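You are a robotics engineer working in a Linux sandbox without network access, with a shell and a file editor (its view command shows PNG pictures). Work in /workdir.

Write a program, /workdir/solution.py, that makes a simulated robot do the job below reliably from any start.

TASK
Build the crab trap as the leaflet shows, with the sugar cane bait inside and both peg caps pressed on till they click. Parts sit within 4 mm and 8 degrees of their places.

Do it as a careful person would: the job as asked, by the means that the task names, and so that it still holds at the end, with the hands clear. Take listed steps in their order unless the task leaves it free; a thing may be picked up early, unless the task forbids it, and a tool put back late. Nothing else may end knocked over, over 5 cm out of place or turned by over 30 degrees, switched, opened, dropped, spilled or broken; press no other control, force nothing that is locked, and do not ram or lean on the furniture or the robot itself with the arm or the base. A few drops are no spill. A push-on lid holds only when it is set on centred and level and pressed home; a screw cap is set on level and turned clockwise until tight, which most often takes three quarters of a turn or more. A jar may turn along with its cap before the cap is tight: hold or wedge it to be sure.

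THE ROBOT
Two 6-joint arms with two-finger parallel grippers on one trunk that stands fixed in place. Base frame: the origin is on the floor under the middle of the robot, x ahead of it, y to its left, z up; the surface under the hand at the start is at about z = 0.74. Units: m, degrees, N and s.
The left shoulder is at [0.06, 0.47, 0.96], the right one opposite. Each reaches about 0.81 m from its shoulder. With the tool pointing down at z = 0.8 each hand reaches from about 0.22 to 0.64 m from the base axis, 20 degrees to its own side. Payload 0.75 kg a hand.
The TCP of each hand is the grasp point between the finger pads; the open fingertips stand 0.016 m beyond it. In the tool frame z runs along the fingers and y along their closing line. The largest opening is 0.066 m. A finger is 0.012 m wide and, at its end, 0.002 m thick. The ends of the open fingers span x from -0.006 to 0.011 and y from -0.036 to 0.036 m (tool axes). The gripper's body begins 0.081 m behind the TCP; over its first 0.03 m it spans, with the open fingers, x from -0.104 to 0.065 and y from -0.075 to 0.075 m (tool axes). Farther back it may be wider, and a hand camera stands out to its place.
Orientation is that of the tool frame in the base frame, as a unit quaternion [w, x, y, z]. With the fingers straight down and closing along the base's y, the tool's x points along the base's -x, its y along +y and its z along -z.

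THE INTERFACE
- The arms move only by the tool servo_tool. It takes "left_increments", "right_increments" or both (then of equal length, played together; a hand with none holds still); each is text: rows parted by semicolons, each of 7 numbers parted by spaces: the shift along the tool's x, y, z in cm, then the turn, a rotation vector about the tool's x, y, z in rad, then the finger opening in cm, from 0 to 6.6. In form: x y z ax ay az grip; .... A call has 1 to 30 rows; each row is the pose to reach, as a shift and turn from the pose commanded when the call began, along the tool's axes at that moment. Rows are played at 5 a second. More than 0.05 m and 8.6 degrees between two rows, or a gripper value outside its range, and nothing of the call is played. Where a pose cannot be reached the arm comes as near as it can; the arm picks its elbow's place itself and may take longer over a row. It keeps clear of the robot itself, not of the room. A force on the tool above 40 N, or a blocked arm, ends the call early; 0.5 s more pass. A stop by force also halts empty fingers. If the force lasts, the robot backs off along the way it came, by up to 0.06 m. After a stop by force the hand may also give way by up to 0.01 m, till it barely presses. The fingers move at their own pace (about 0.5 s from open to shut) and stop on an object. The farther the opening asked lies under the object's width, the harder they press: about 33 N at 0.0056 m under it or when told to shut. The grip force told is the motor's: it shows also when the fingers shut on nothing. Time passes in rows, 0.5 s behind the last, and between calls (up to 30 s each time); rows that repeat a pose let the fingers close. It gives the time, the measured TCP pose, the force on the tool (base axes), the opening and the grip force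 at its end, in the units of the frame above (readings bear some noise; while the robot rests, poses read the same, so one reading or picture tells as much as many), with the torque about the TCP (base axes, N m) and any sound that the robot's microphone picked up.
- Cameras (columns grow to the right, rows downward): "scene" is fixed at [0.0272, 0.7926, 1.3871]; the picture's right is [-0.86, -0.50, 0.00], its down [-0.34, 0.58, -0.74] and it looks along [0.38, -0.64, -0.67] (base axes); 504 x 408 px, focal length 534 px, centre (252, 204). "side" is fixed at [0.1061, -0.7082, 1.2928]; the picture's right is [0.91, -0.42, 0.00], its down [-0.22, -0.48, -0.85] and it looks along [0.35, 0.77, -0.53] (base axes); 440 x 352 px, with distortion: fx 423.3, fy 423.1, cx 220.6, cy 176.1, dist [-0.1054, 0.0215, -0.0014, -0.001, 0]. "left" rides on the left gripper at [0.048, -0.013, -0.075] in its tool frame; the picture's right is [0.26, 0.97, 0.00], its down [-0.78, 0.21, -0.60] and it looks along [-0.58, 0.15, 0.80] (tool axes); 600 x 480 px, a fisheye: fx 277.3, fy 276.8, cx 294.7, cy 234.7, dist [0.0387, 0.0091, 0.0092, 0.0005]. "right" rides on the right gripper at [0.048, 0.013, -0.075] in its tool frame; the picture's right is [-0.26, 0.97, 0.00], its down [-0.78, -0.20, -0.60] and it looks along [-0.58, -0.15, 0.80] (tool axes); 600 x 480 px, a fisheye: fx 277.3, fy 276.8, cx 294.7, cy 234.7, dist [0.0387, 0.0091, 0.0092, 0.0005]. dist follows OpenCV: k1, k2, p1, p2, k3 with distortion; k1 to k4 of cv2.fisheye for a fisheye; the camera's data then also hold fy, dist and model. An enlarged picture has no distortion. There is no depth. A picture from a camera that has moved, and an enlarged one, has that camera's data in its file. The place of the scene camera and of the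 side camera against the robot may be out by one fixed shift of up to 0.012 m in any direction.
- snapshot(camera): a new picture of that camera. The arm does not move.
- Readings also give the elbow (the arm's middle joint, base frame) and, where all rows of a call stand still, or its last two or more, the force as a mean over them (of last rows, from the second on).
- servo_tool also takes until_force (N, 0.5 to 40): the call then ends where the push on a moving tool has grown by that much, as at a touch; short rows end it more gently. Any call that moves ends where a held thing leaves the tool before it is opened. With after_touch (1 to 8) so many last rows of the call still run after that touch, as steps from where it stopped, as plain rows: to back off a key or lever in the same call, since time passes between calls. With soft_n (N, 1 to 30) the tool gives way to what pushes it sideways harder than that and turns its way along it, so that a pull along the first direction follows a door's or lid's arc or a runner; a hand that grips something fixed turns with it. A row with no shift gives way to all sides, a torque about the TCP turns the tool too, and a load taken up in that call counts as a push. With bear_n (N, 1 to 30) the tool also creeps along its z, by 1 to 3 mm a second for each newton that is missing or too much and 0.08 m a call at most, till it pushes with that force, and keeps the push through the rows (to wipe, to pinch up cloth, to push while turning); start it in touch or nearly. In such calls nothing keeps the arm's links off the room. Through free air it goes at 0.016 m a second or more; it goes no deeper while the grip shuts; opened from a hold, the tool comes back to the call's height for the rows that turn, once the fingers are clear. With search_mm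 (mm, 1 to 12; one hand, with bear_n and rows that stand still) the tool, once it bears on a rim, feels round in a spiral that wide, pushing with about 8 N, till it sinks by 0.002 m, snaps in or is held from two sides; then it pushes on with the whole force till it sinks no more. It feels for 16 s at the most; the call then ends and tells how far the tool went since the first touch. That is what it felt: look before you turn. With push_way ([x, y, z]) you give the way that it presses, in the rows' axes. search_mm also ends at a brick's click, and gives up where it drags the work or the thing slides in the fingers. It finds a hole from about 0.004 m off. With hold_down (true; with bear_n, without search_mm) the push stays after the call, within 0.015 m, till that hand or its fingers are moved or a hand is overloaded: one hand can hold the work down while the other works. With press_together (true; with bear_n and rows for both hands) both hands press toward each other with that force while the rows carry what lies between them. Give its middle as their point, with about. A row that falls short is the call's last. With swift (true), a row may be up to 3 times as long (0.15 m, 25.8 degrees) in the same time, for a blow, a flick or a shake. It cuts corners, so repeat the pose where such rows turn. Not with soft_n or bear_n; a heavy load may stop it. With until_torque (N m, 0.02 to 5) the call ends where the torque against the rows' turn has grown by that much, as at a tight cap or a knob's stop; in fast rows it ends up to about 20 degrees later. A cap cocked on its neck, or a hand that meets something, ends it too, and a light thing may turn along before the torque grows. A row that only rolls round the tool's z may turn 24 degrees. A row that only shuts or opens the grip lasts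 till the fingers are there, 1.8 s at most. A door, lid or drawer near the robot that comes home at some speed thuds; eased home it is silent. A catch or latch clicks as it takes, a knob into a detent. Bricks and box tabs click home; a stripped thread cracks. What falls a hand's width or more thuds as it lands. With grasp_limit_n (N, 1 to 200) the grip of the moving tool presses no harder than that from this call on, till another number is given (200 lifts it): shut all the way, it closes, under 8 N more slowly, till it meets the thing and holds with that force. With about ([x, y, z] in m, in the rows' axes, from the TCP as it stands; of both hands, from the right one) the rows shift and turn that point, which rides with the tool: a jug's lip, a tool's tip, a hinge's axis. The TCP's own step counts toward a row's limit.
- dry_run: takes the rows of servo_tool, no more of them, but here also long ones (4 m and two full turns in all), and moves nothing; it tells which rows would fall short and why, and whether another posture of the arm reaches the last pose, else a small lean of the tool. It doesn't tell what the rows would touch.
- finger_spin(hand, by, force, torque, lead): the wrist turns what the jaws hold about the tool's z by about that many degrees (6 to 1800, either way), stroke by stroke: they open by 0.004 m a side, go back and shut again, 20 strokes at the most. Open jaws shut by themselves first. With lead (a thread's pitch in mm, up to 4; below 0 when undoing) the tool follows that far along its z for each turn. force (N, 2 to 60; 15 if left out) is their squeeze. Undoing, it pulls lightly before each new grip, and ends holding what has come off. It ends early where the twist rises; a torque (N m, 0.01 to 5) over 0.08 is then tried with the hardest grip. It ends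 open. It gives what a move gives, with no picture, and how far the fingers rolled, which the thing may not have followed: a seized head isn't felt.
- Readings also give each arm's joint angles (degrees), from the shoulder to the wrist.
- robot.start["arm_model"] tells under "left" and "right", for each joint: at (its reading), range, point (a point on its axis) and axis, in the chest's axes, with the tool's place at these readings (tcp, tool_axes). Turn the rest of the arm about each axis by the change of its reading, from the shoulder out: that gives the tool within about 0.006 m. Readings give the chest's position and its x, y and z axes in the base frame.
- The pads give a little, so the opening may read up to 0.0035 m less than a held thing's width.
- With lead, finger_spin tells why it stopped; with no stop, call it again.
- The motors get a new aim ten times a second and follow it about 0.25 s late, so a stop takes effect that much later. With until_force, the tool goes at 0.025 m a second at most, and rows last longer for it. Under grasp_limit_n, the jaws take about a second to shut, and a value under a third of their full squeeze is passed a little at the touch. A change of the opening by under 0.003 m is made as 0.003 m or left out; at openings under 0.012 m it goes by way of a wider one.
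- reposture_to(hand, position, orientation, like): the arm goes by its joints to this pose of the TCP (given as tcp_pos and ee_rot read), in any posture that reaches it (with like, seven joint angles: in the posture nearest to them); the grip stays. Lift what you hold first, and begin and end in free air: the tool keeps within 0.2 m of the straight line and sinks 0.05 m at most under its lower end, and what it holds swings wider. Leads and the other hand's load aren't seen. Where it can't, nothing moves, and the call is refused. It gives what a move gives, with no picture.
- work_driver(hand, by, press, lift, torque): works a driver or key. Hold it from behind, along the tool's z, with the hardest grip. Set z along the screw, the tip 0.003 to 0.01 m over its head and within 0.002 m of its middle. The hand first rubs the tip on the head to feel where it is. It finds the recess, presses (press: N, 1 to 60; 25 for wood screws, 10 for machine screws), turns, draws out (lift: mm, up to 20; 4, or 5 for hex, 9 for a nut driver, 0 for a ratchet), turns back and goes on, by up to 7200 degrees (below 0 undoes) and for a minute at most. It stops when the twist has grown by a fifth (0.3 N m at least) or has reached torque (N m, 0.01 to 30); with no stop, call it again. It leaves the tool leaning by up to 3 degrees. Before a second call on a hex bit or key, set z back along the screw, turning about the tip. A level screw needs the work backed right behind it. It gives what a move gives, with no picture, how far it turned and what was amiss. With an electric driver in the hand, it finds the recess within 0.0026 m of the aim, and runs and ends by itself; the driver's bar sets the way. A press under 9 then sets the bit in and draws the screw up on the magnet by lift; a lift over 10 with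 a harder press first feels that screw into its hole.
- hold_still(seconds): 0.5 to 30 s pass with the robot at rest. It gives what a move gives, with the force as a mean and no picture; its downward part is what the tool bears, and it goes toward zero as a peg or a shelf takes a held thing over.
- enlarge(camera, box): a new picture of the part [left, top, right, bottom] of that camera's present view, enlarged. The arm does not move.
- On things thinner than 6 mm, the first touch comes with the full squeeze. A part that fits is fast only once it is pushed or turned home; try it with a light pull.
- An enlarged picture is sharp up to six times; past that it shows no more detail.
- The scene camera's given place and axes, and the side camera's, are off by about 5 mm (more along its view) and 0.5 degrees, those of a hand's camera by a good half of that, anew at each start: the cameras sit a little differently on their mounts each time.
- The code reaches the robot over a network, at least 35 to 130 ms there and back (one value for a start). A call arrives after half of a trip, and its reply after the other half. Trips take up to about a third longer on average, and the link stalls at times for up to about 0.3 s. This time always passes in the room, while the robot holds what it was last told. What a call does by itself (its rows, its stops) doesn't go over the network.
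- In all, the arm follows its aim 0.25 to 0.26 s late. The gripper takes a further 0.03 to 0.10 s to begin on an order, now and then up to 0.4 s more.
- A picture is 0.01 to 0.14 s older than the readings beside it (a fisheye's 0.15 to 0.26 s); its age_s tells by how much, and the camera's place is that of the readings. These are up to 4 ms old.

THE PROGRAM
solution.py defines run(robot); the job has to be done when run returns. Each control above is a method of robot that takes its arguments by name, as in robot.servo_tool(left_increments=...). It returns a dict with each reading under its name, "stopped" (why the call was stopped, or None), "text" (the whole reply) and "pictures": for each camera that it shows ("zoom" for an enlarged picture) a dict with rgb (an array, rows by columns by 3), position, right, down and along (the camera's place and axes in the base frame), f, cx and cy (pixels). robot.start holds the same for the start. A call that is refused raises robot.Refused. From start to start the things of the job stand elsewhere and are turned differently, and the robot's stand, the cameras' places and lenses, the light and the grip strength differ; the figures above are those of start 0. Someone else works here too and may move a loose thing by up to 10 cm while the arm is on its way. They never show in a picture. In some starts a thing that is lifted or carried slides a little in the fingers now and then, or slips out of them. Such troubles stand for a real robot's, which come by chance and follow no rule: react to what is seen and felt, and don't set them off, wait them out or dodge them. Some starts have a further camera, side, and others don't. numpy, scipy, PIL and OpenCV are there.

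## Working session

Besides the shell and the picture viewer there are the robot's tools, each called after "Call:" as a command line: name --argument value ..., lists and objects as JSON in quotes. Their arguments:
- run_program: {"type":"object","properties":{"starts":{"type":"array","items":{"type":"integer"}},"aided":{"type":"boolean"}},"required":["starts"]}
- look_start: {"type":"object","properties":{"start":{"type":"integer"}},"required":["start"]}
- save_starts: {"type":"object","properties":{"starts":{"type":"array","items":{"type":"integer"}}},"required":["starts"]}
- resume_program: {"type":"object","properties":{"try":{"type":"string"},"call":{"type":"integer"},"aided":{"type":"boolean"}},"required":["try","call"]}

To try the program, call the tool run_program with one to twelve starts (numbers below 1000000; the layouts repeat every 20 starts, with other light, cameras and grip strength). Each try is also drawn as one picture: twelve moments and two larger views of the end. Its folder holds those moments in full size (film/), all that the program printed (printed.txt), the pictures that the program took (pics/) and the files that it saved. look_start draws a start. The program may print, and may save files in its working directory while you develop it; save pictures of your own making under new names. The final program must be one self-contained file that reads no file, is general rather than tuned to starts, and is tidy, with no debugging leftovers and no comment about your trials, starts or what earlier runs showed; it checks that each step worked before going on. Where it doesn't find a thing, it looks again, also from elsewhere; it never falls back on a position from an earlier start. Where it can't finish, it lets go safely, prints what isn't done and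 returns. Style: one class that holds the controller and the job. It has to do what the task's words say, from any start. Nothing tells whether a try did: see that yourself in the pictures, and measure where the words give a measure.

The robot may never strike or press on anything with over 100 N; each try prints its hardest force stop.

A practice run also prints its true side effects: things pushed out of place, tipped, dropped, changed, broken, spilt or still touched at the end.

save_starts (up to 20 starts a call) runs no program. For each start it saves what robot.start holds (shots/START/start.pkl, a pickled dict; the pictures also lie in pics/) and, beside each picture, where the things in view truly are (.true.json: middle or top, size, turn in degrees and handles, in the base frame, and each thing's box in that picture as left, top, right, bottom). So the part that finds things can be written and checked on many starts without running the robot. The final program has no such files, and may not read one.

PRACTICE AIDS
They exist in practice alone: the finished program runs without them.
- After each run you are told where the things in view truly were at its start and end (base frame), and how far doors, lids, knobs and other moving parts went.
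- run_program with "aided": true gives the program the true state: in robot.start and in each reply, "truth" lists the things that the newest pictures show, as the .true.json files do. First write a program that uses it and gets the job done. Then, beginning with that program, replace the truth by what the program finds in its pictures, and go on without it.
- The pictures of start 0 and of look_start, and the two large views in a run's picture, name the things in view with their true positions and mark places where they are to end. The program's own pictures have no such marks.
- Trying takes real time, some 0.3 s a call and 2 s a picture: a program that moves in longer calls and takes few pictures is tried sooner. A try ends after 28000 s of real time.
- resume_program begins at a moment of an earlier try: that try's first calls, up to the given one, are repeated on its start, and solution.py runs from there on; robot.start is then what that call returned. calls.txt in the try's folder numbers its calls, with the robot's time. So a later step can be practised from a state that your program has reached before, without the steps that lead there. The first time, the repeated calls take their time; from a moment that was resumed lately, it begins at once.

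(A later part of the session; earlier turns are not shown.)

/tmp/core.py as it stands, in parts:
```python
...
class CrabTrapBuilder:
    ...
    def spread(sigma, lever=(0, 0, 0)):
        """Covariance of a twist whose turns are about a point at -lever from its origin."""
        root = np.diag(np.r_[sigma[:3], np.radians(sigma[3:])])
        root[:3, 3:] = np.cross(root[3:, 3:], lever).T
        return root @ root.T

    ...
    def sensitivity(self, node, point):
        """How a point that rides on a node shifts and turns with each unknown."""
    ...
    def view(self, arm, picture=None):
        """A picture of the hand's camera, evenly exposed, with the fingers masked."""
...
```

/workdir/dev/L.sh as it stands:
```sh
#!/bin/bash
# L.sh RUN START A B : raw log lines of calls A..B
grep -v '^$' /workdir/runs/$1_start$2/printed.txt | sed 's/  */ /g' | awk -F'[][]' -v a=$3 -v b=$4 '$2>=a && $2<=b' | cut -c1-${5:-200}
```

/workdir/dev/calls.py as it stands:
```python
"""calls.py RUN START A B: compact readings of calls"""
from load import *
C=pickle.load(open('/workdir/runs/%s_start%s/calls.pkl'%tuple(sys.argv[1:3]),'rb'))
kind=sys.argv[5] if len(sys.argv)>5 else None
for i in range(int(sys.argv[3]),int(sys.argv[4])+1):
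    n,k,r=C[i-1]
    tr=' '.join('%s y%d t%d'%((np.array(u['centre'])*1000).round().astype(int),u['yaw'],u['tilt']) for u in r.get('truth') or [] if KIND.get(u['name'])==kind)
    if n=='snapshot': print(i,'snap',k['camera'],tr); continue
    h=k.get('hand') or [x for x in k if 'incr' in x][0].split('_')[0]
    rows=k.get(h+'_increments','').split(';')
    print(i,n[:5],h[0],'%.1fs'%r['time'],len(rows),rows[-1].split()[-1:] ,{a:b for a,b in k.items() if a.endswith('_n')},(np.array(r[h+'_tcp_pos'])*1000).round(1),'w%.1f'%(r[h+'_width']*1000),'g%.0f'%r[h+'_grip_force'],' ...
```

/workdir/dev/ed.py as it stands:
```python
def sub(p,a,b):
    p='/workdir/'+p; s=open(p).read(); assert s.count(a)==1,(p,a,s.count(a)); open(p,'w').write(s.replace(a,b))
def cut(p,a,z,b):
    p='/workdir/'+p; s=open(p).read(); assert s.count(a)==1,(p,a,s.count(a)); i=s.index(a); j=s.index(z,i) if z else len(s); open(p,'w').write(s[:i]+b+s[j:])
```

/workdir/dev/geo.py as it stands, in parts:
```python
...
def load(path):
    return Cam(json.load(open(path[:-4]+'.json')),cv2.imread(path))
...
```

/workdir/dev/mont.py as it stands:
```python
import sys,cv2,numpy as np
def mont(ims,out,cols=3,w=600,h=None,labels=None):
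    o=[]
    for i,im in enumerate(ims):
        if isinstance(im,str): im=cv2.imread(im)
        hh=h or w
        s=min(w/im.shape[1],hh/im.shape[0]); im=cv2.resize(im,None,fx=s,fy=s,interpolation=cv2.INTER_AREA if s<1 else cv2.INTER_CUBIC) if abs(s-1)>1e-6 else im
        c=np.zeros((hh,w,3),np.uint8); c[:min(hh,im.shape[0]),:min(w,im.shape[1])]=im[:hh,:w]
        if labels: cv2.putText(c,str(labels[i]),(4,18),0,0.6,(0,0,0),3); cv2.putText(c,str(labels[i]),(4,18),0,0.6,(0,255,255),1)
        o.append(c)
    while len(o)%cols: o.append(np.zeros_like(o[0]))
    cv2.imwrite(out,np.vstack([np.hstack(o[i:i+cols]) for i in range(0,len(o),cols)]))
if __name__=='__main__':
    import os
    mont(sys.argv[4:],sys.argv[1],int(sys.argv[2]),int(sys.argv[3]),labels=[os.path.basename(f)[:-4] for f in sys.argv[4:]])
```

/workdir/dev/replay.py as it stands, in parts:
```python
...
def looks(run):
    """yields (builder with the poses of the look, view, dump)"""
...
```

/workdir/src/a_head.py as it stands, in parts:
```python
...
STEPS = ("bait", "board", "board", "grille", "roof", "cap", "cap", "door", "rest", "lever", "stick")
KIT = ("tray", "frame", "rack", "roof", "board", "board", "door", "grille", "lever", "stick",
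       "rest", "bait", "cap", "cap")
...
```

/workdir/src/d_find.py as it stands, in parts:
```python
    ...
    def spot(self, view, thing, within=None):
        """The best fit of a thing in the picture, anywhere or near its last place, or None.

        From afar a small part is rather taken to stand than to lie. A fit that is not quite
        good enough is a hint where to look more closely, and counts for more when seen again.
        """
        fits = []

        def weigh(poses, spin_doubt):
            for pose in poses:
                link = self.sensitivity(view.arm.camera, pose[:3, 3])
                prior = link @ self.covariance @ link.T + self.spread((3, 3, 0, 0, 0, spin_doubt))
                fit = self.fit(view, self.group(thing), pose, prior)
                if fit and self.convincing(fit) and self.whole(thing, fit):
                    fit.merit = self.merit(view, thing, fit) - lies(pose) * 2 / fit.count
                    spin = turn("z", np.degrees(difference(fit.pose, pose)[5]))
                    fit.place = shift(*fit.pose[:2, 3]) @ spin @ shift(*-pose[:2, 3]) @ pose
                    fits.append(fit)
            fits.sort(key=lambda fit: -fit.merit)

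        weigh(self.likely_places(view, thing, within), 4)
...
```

View /tmp/m.jpg

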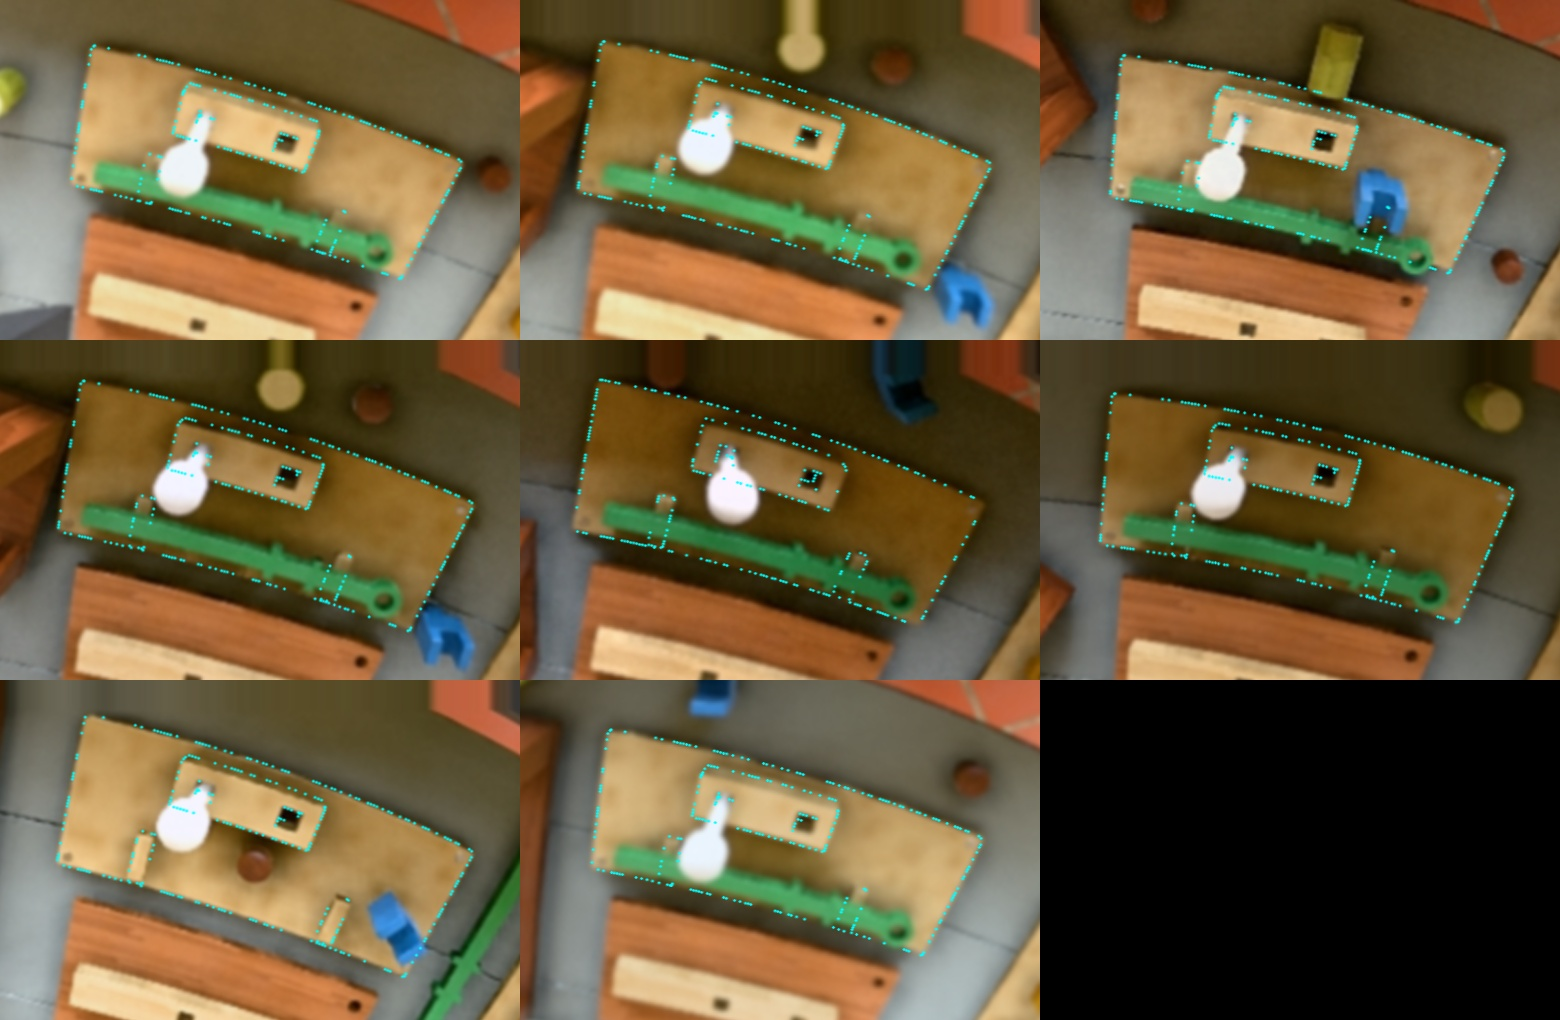

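```bash
cd /workdir && python3 - <<'E'
import sys; sys.path.insert(0,'dev')
from ed import sub
p='src/d_find.py'
sub(p,'''        fits = []

        def weigh(poses, spin_doubt):
            for pose in poses:
                link = self.sensitivity(view.arm.camera, pose[:3, 3])
                prior = link @ self.covariance @ link.T + self.spread((3, 3, 0, 0, 0, spin_doubt))
''','''        fits, scope = [], {"tray": 16, "rack": 8, "frame": 8}.get(thing.kind, 3)

        def weigh(poses, spin_doubt):
            for pose in poses:
                link = self.sensitivity(view.arm.camera, pose[:3, 3])
                prior = link @ self.covariance @ link.T
                prior += self.spread((scope, scope, 0, 0, 0, spin_doubt))
''')
E
timeout 578 python3 dev/t_spot.py new2 tray,frame,rack,roof
```

```text
29 runs 230s
tray    hits  86 (stance wrong 0) near-miss  10 false  0 113: 10 never [] F []
frame   hits 104 (stance wrong 0) near-miss   1 false  0 113: 17 never ['tart90', 'art110'] F []
rack    hits  91 (stance wrong 0) near-miss   4 false  7 113: 11 never [] F [('art98', 5, np.float64(0.79)), ('rt132', 5, np.float64(0.76)), ('rt113', 5, np.float64(0.77)), ('rt113', 15, np.float64(0.78)), ('rt113', 5, np.float64(0.77)), ('rt113', 13, np.float64(0.77))]
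roof    hits  93 (stance wrong 0) near-miss   0 false  0 113: 13 never [] F []
```

```bash
cd /workdir && sed -i 's/^KIT = ("tray", "frame", "rack", "roof", "board",/KIT = ("tray", "frame", "roof", "rack", "board",/' src/a_head.py && python3 - <<'E'
import sys; sys.path.insert(0,'dev')
from ed import sub
p='src/d_find.py'
sub(p,'''{"tray": 16, "rack": 8, "frame": 8}.get(thing.kind, 3)''','''16 if thing.kind == "tray" else 3''')
E
timeout 578 python3 dev/t_spot.py new3 rack,roof; bash dev/L.sh 032 126 600 612 190; python3 dev/calls.py 032 126 600 630 stick | grep snap
```

```text
29 runs 126s
rack    hits  90 (stance wrong 0) near-miss   2 false  0 113: 12 never [] F []
roof    hits  91 (stance wrong 0) near-miss   0 false 23 113: 13 never [] F [('art81', 10, np.float64(0.84)), ('art82', 10, np.float64(0.84)), ('art88', 10, np.float64(0.76)), ('art90', 10, np.float64(0.76)), ('art90', 12, np.float64(0.75)), ('art93', 10, np.float64(0.75))]
[600] rub -3.5 [0.1 -0.8] at [-1.1 -0.9 -4] F [0 1 -3]
[601] rub -4.8 [0.2 0.9] at [1.9 1.7 -2.5] F [0 -1 2]
[602] rub -6.0 [-0.5 -0.8] at [-1 -2 -5.3] F [2 -2 3]
[603] LOOK r trap 587 0.76/1.0/0 frame 78 0.75/1.0/0 stick 51 0.65/1.0/1 (w 51 0.67/0) | slid [-0.2 -0.8 -0.3] err [-0.8 0 -0.5]
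[604] LOOK l trap 394 0.71/1.0/12 stick 78 0.76/0.9/1 | slid [-0.2 -0.8 -0.6] err [-0.3 -0.1 -0.1]
[604] off [-1.5 -2.7 55.6 -0.3 -0.4 -0.4]
[607] LOOK r trap 561 0.60/0.9/0 (w 601 0.57/1) frame 78 0.72/0.9/0 lever 163 0.35/0.8/10!! (w 166 0.75/3) stick 12 0.63/1.0/1 | slid [-0.1 -1 -1.1] err [0.1 -0.7 2]
[608] LOOK l trap 467 0.74/1.0/6 frame 46 0.66/1.0/4 stick 43 0.77/0.8/1 | slid [-0.2 -0.7 0.1] err [-0.2 -0.4 0.3]
[608] off [-1.5 -0.2 0.2 0 0.6 0]
[609] rub -0.3 [0.6 0] at [0.7 -0.5 1.2] F [6 -11 -1]
[610] rub -1.6 [-0.6 0.2] at [0.3 -0.5 1.1] F [-6 9 1]
[611] rub -2.4 [0.5 -0.5] at [3.2 -0.1 1] F [2 -5 7]
[612] rub -2.5 [-0.4 0.7] at [3.1 0.2 1] F [0 0 7]
603 snap right [335 -63 911] y172 t1
604 snap left [335 -63 910] y172 t1
607 snap right [337 -64 856] y172 t1
608 snap left [337 -64 855] y172 t1
627 snap right [337 -65 855] y173 t0
628 snap left [337 -65 855] y173 t0
```

```bash
cd /workdir && R=runs/032_start126; ls $R/look_06[0-4]*; python3 dev/mont.py /tmp/m.jpg 2 900 $R/look_0603.jpg $R/look_0604.jpg $R/look_0627.jpg $R/look_0628.jpg; python3 - <<'E'
import pickle
D=pickle.load(open('/workdir/runs/032_start126/looks.pkl','rb'))
import numpy as np
for d in D:
    if d['n'] in (564,603,607,627,647,727,807,880,890,901):
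        T={u['name']:u for u in d['truth']}
        f=T.get('trap frame')
        if not f: continue
        a=np.radians(f['yaw']); R=np.array([[np.cos(a),np.sin(a),0],[-np.sin(a),np.cos(a),0],[0,0,1]])
        print(d['n'],[(k[-5:],(R@(np.array(u['centre'])-f['centre'])*1000).round(1).tolist(),u['tilt']) for k,u in T.items() if k in('sugar cane bait','trigger stick','trap lever','trap roof')])
E
```

```text
runs/032_start126/look_0603.jpg
runs/032_start126/look_0604.jpg
runs/032_start126/look_0607.jpg
runs/032_start126/look_0608.jpg
runs/032_start126/look_0627.jpg
runs/032_start126/look_0628.jpg
runs/032_start126/look_0647.jpg
runs/032_start126/look_0648.jpg
564 [(' bait', [-62.1, -0.7, -30.0], 0), (' roof', [-14.1, -1.3, 38.0], 0), ('lever', [31.1, 0.4, 82.0], 0), ('stick', [-501.3, 65.3, 1.0], 0)]
603 [(' bait', [-62.1, -0.7, -30.0], 0), (' roof', [-14.1, -1.3, 38.0], 0), ('lever', [30.0, -0.6, 82.0], 0), ('stick', [-64.2, -2.6, 105.0], 1)]
607 [(' bait', [-62.1, -0.7, -30.0], 0), (' roof', [-14.1, -1.3, 38.0], 0), ('lever', [30.0, -0.6, 84.0], 3), ('stick', [-63.1, -0.7, 50.0], 1)]
627 [(' bait', [-62.1, -0.7, -30.0], 0), (' roof', [-14.1, -1.3, 38.0], 0), ('lever', [29.0, -0.5, 84.0], 3), ('stick', [-62.1, -0.7, 49.0], 0)]
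647 [(' bait', [-62.1, -0.7, -30.0], 0), (' roof', [-14.1, -1.3, 38.0], 0), ('lever', [29.0, -0.5, 84.0], 3), ('stick', [-62.1, -0.7, 49.0], 1)]
727 [(' bait', [-61.1, 0.2, -30.0], 0), (' roof', [-14.1, -1.3, 38.0], 0), ('lever', [29.1, 0.5, 84.0], 3), ('stick', [-61.1, 0.2, 49.0], 2)]
807 [(' bait', [-61.1, 0.2, -30.0], 0), (' roof', [-14.0, -0.3, 38.0], 0), ('lever', [30.1, 0.4, 84.0], 3), ('stick', [-61.0, 1.2, 49.0], 2)]
880 [(' bait', [-61.1, 0.2, -30.0], 0), (' roof', [-14.0, -0.3, 38.0], 0), ('lever', [31.1, 1.4, 82.0], 0), ('stick', [-63.1, -0.7, 104.0], 0)]
890 [(' bait', [-61.1, 0.2, -30.0], 0), (' roof', [-14.0, -0.3, 38.0], 0), ('lever', [30.1, 1.4, 82.0], 1), ('stick', [-62.1, -0.7, 49.0], 1)]
901 [(' bait', [-61.1, 0.2, -30.0], 0), (' roof', [-14.0, -0.3, 38.0], 0), ('lever', [31.1, 1.4, 82.0], 0), ('stick', [-61.1, -0.8, 49.0], 0)]
```

View /tmp/m.jpg

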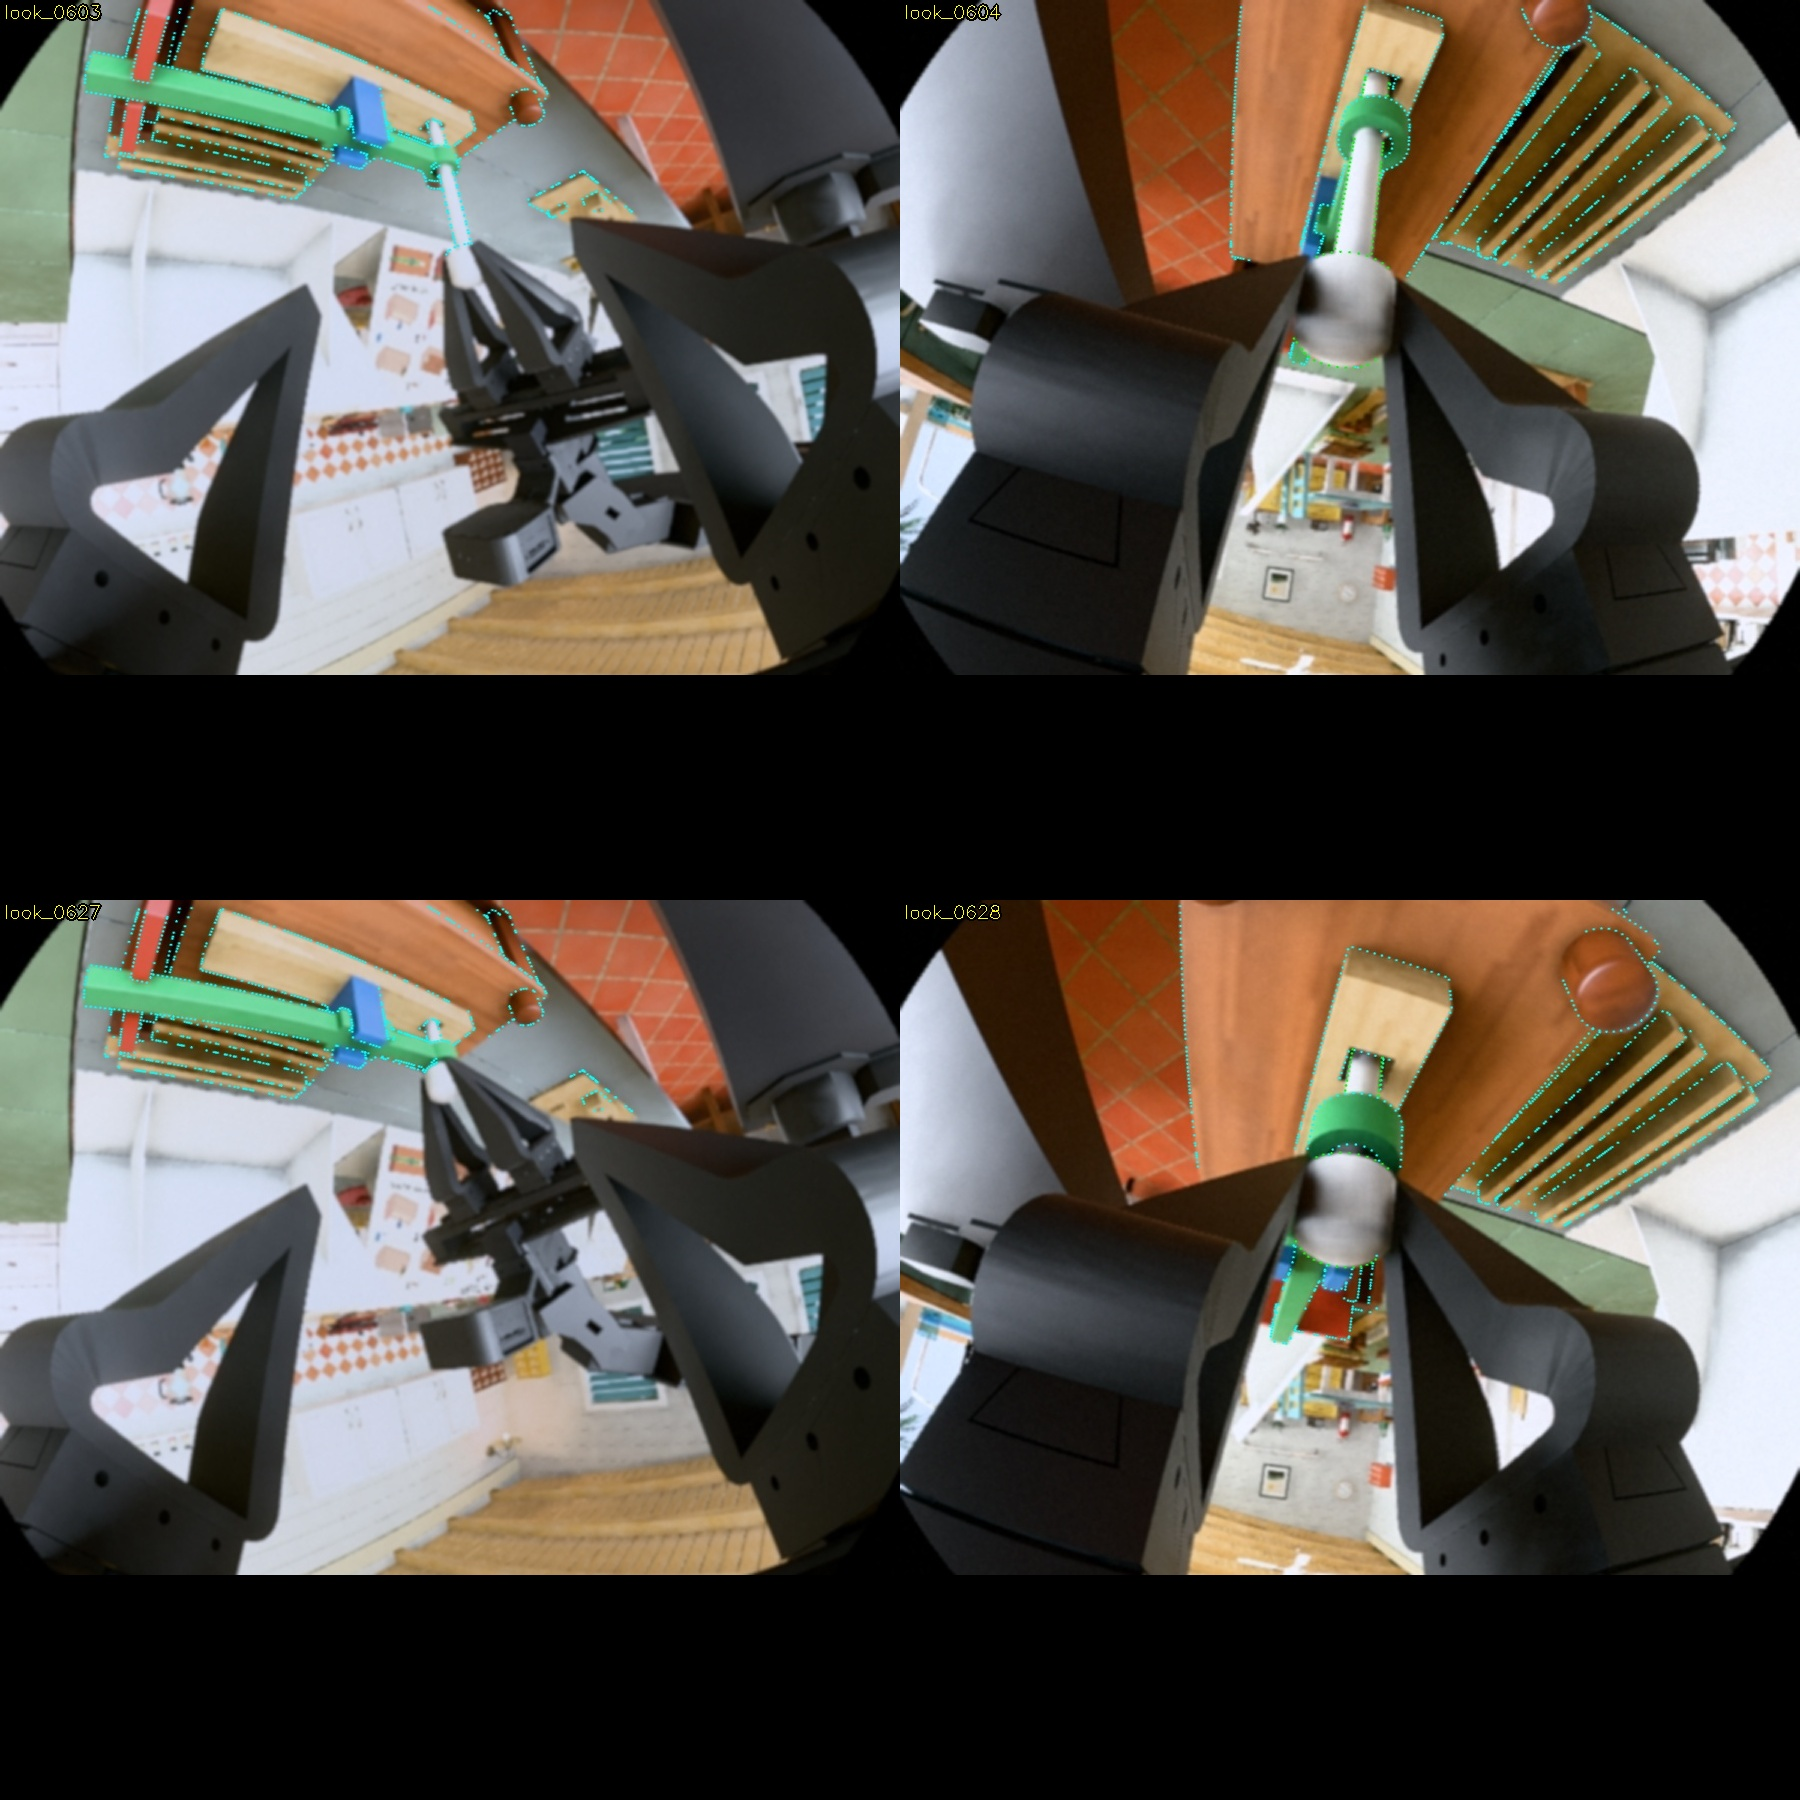

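```bash
cd /workdir && for a in "108 628 646" "132 470 487"; do set -- $a; bash dev/L.sh 032 $1 $2 $3 150 | grep -v 'LOOK r'; python3 dev/calls.py 032 $1 $2 $3 stick | cut -c1-120; done
```

```text
[628] rub -3.5 [0.1 -0.8] at [0.3 -0.2 -3.6] F [8 -7 0]
[629] rub -4.8 [0.2 0.9] at [0 0.8 -4] F [1 0 4]
[630] rub -6.1 [-0.5 -0.8] at [-0.3 0.2 -6.2] F [0 -1 3]
[632] LOOK l trap 539 0.77/1.0/1 frame 42 0.70/1.0/0 stick 41 0.69/1.0/3 | slid [-0.1 0 0.7] err [1.2 0.3 0.4]
[632] off [-3 -1.2 56 -0.2 1.4 0.1]
[636] LOOK l trap 566 0.78/1.0/0 frame 52 0.66/1.0/1 stick 24 0.82/0.7/0 | slid [-0.2 0 0.4] err [0.3 0.1 -0.2]
[636] off [2.2 -0.3 0.6 0 -0.5 0.1]
[639] LOOK l trap 575 0.76/1.0/0 frame 54 0.62/1.0/0 stick 25 0.82/0.8/0 | slid [-0.2 0 -0.8] err [0.4 0.6 0.7]
[639] off [2.2 0 0.8 0.1 -1.3 -0.4]
[641] LOOK l trap 578 0.76/1.0/0 frame 54 0.62/1.0/0 stick 24 0.82/0.8/0 | slid [-0.1 0 -1] err [0.3 0.6 0.6]
[641] off [2.5 0.1 0.8 0.1 -1.4 -0.4]
[643] LOOK l trap 578 0.77/1.0/0 frame 54 0.63/1.0/0 stick 24 0.82/0.8/0 | slid [-0.1 -0.1 -1] err [0.3 0.6 0.6]
[643] off [2.6 0.1 0.9 0.1 -1.5 -0.4]
[643] CENTRE [2.6 0.1 0.9]
628 servo l 902.4s 1 ['0.00000'] {} [349.7 155.3 967.6] w20.4 g22 F [ 8. -7. -0.]  
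629 servo l 903.1s 1 ['0.00000'] {} [349.7 155.9 967.2] w20.4 g22 F [ 1. -0.  4.]  
630 servo l 903.9s 1 ['0.00000'] {} [349.3 155.6 965. ] w20.4 g22 F [ 0. -1.  3.]  
631 snap right [343 152 911] y-133 t0
632 snap left [343 152 911] y-133 t0
633 servo l 907.0s 7 ['0.00000'] {} [349.2 156.2 934.9] w20.4 g22 F [ 0. -1.  3.]  
634 servo l 909.0s 7 ['0.00000'] {} [350.2 155.  909.6] w20.4 g21 F [ 1. -1.  8.]  
635 snap right [345 151 855] y-133 t1
636 snap left [345 151 855] y-133 t1
637 servo l 911.0s 1 ['0.00000'] {} [349.4 156.  909.7] w20.4 g22 F [-5.  5.  1.]  
638 snap right [345 152 856] y-134 t1
639 snap left [345 152 856] y-134 t1
640 snap right [345 152 856] y-134 t1
641 snap left [345 152 856] y-134 t1
642 snap right [345 152 856] y-134 t1
643 snap left [345 152 856] y-134 t1
644 servo l 915.2s 1 ['0.00000'] {} [349.3 156.2 909.7] w20.4 g22 F [-2.  0. -1.]  
645 servo l 916.6s 3 ['3.40000'] {} [349.4 156.1 909.8] w33.5 g0 F [-2.  2. -1.]  
646 servo l 919.3s 10 ['3.40000'] {} [350.1 155.6 969.8] w33.5 g0 F [-0. -0. -5.]  
[470] rub -3.7 [0.1 -0.8] at [0.3 -1.8 -2.8] F [1 -2 4]
[471] rub -5.0 [0.2 0.9] at [0.6 0.5 -6.8] F [2 -5 2]
[473] LOOK l trap 549 0.77/1.0/0 frame 59 0.64/1.0/0 stick 46 0.73/1.0/1 | slid [-0.3 -1.3 1.7] err [1.9 0.2 -0.7]
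[473] off [-1.2 0.7 56.2 -0.1 0.8 -0.1]
[477] LOOK l trap 598 0.78/1.0/1 frame 66 0.73/1.0/1 stick 29 0.81/0.8/0 | slid [-0.4 -1.3 1.2] err [0.4 0.4 -0.5]
[477] off [2.3 -0.7 1 -0.3 -0.9 0]
[479] LOOK l trap 600 0.77/1.0/0 frame 66 0.72/1.0/1 stick 29 0.78/0.8/0 | slid [-0.4 -1.3 1.1] err [0.3 0.5 -0.5]
[479] off [2.5 -0.7 1 -0.2 -1 0]
[482] LOOK l trap 607 0.77/1.0/1 frame 66 0.74/1.0/1 stick 29 0.81/0.8/0 | slid [-0.3 -1.2 0.2] err [0.7 0.4 0.5]
[482] off [2.1 -0.5 1 -0.2 -1 0]
[484] LOOK l trap 604 0.78/1.0/0 frame 66 0.75/1.0/1 stick 29 0.81/0.9/0 | slid [-0.3 -1.2 -0.1] err [0.6 0.4 0.5]
[484] off [2.4 -0.5 1 -0.2 -1.2 0]
[484] CENTRE [2.4 -0.5 1]
470 servo l 650.1s 1 ['0.00000'] {} [260.7  38.8 967.3] w20.4 g30 F [ 1. -2.  4.]  
471 servo l 650.9s 1 ['0.00000'] {} [261.1  40.3 963.3] w20.4 g31 F [ 2. -5.  2.]  
472 snap right [255  37 910] y-98 t1
473 snap left [256  37 910] y-98 t1
474 servo l 654.3s 8 ['0.00000'] {} [261.1  39.3 935. ] w20.4 g31 F [ 2. -1.  3.]  
475 servo l 656.3s 7 ['0.00000'] {} [261.6  39.7 908.6] w20.4 g31 F [ 2. -1.  6.]  
476 snap right [256  36 855] y-98 t1
477 snap left [256  36 855] y-98 t1
478 snap right [256  36 855] y-98 t1
479 snap left [256  36 855] y-98 t1
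480 servo l 659.6s 1 ['0.00000'] {} [261.4  39.8 908.7] w20.4 g31 F [-4.  9.  1.]  
481 snap right [256  36 856] y-98 t1
482 snap left [256  36 856] y-98 t1
483 snap right [256  36 856] y-98 t1
484 snap left [256  36 856] y-98 t1
485 servo l 662.8s 1 ['0.00000'] {} [262.   39.3 908.6] w20.4 g31 F [ 4. -8.  2.]  
486 servo l 664.1s 3 ['3.40000'] {} [262.1  39.2 908.5] w34.4 g0 F [ 2. -4. -1.]  
487 servo l 666.7s 10 ['3.40000'] {} [261.8  39.3 968.1] w34.4 g0 F [-0.  0. -4.]  
```

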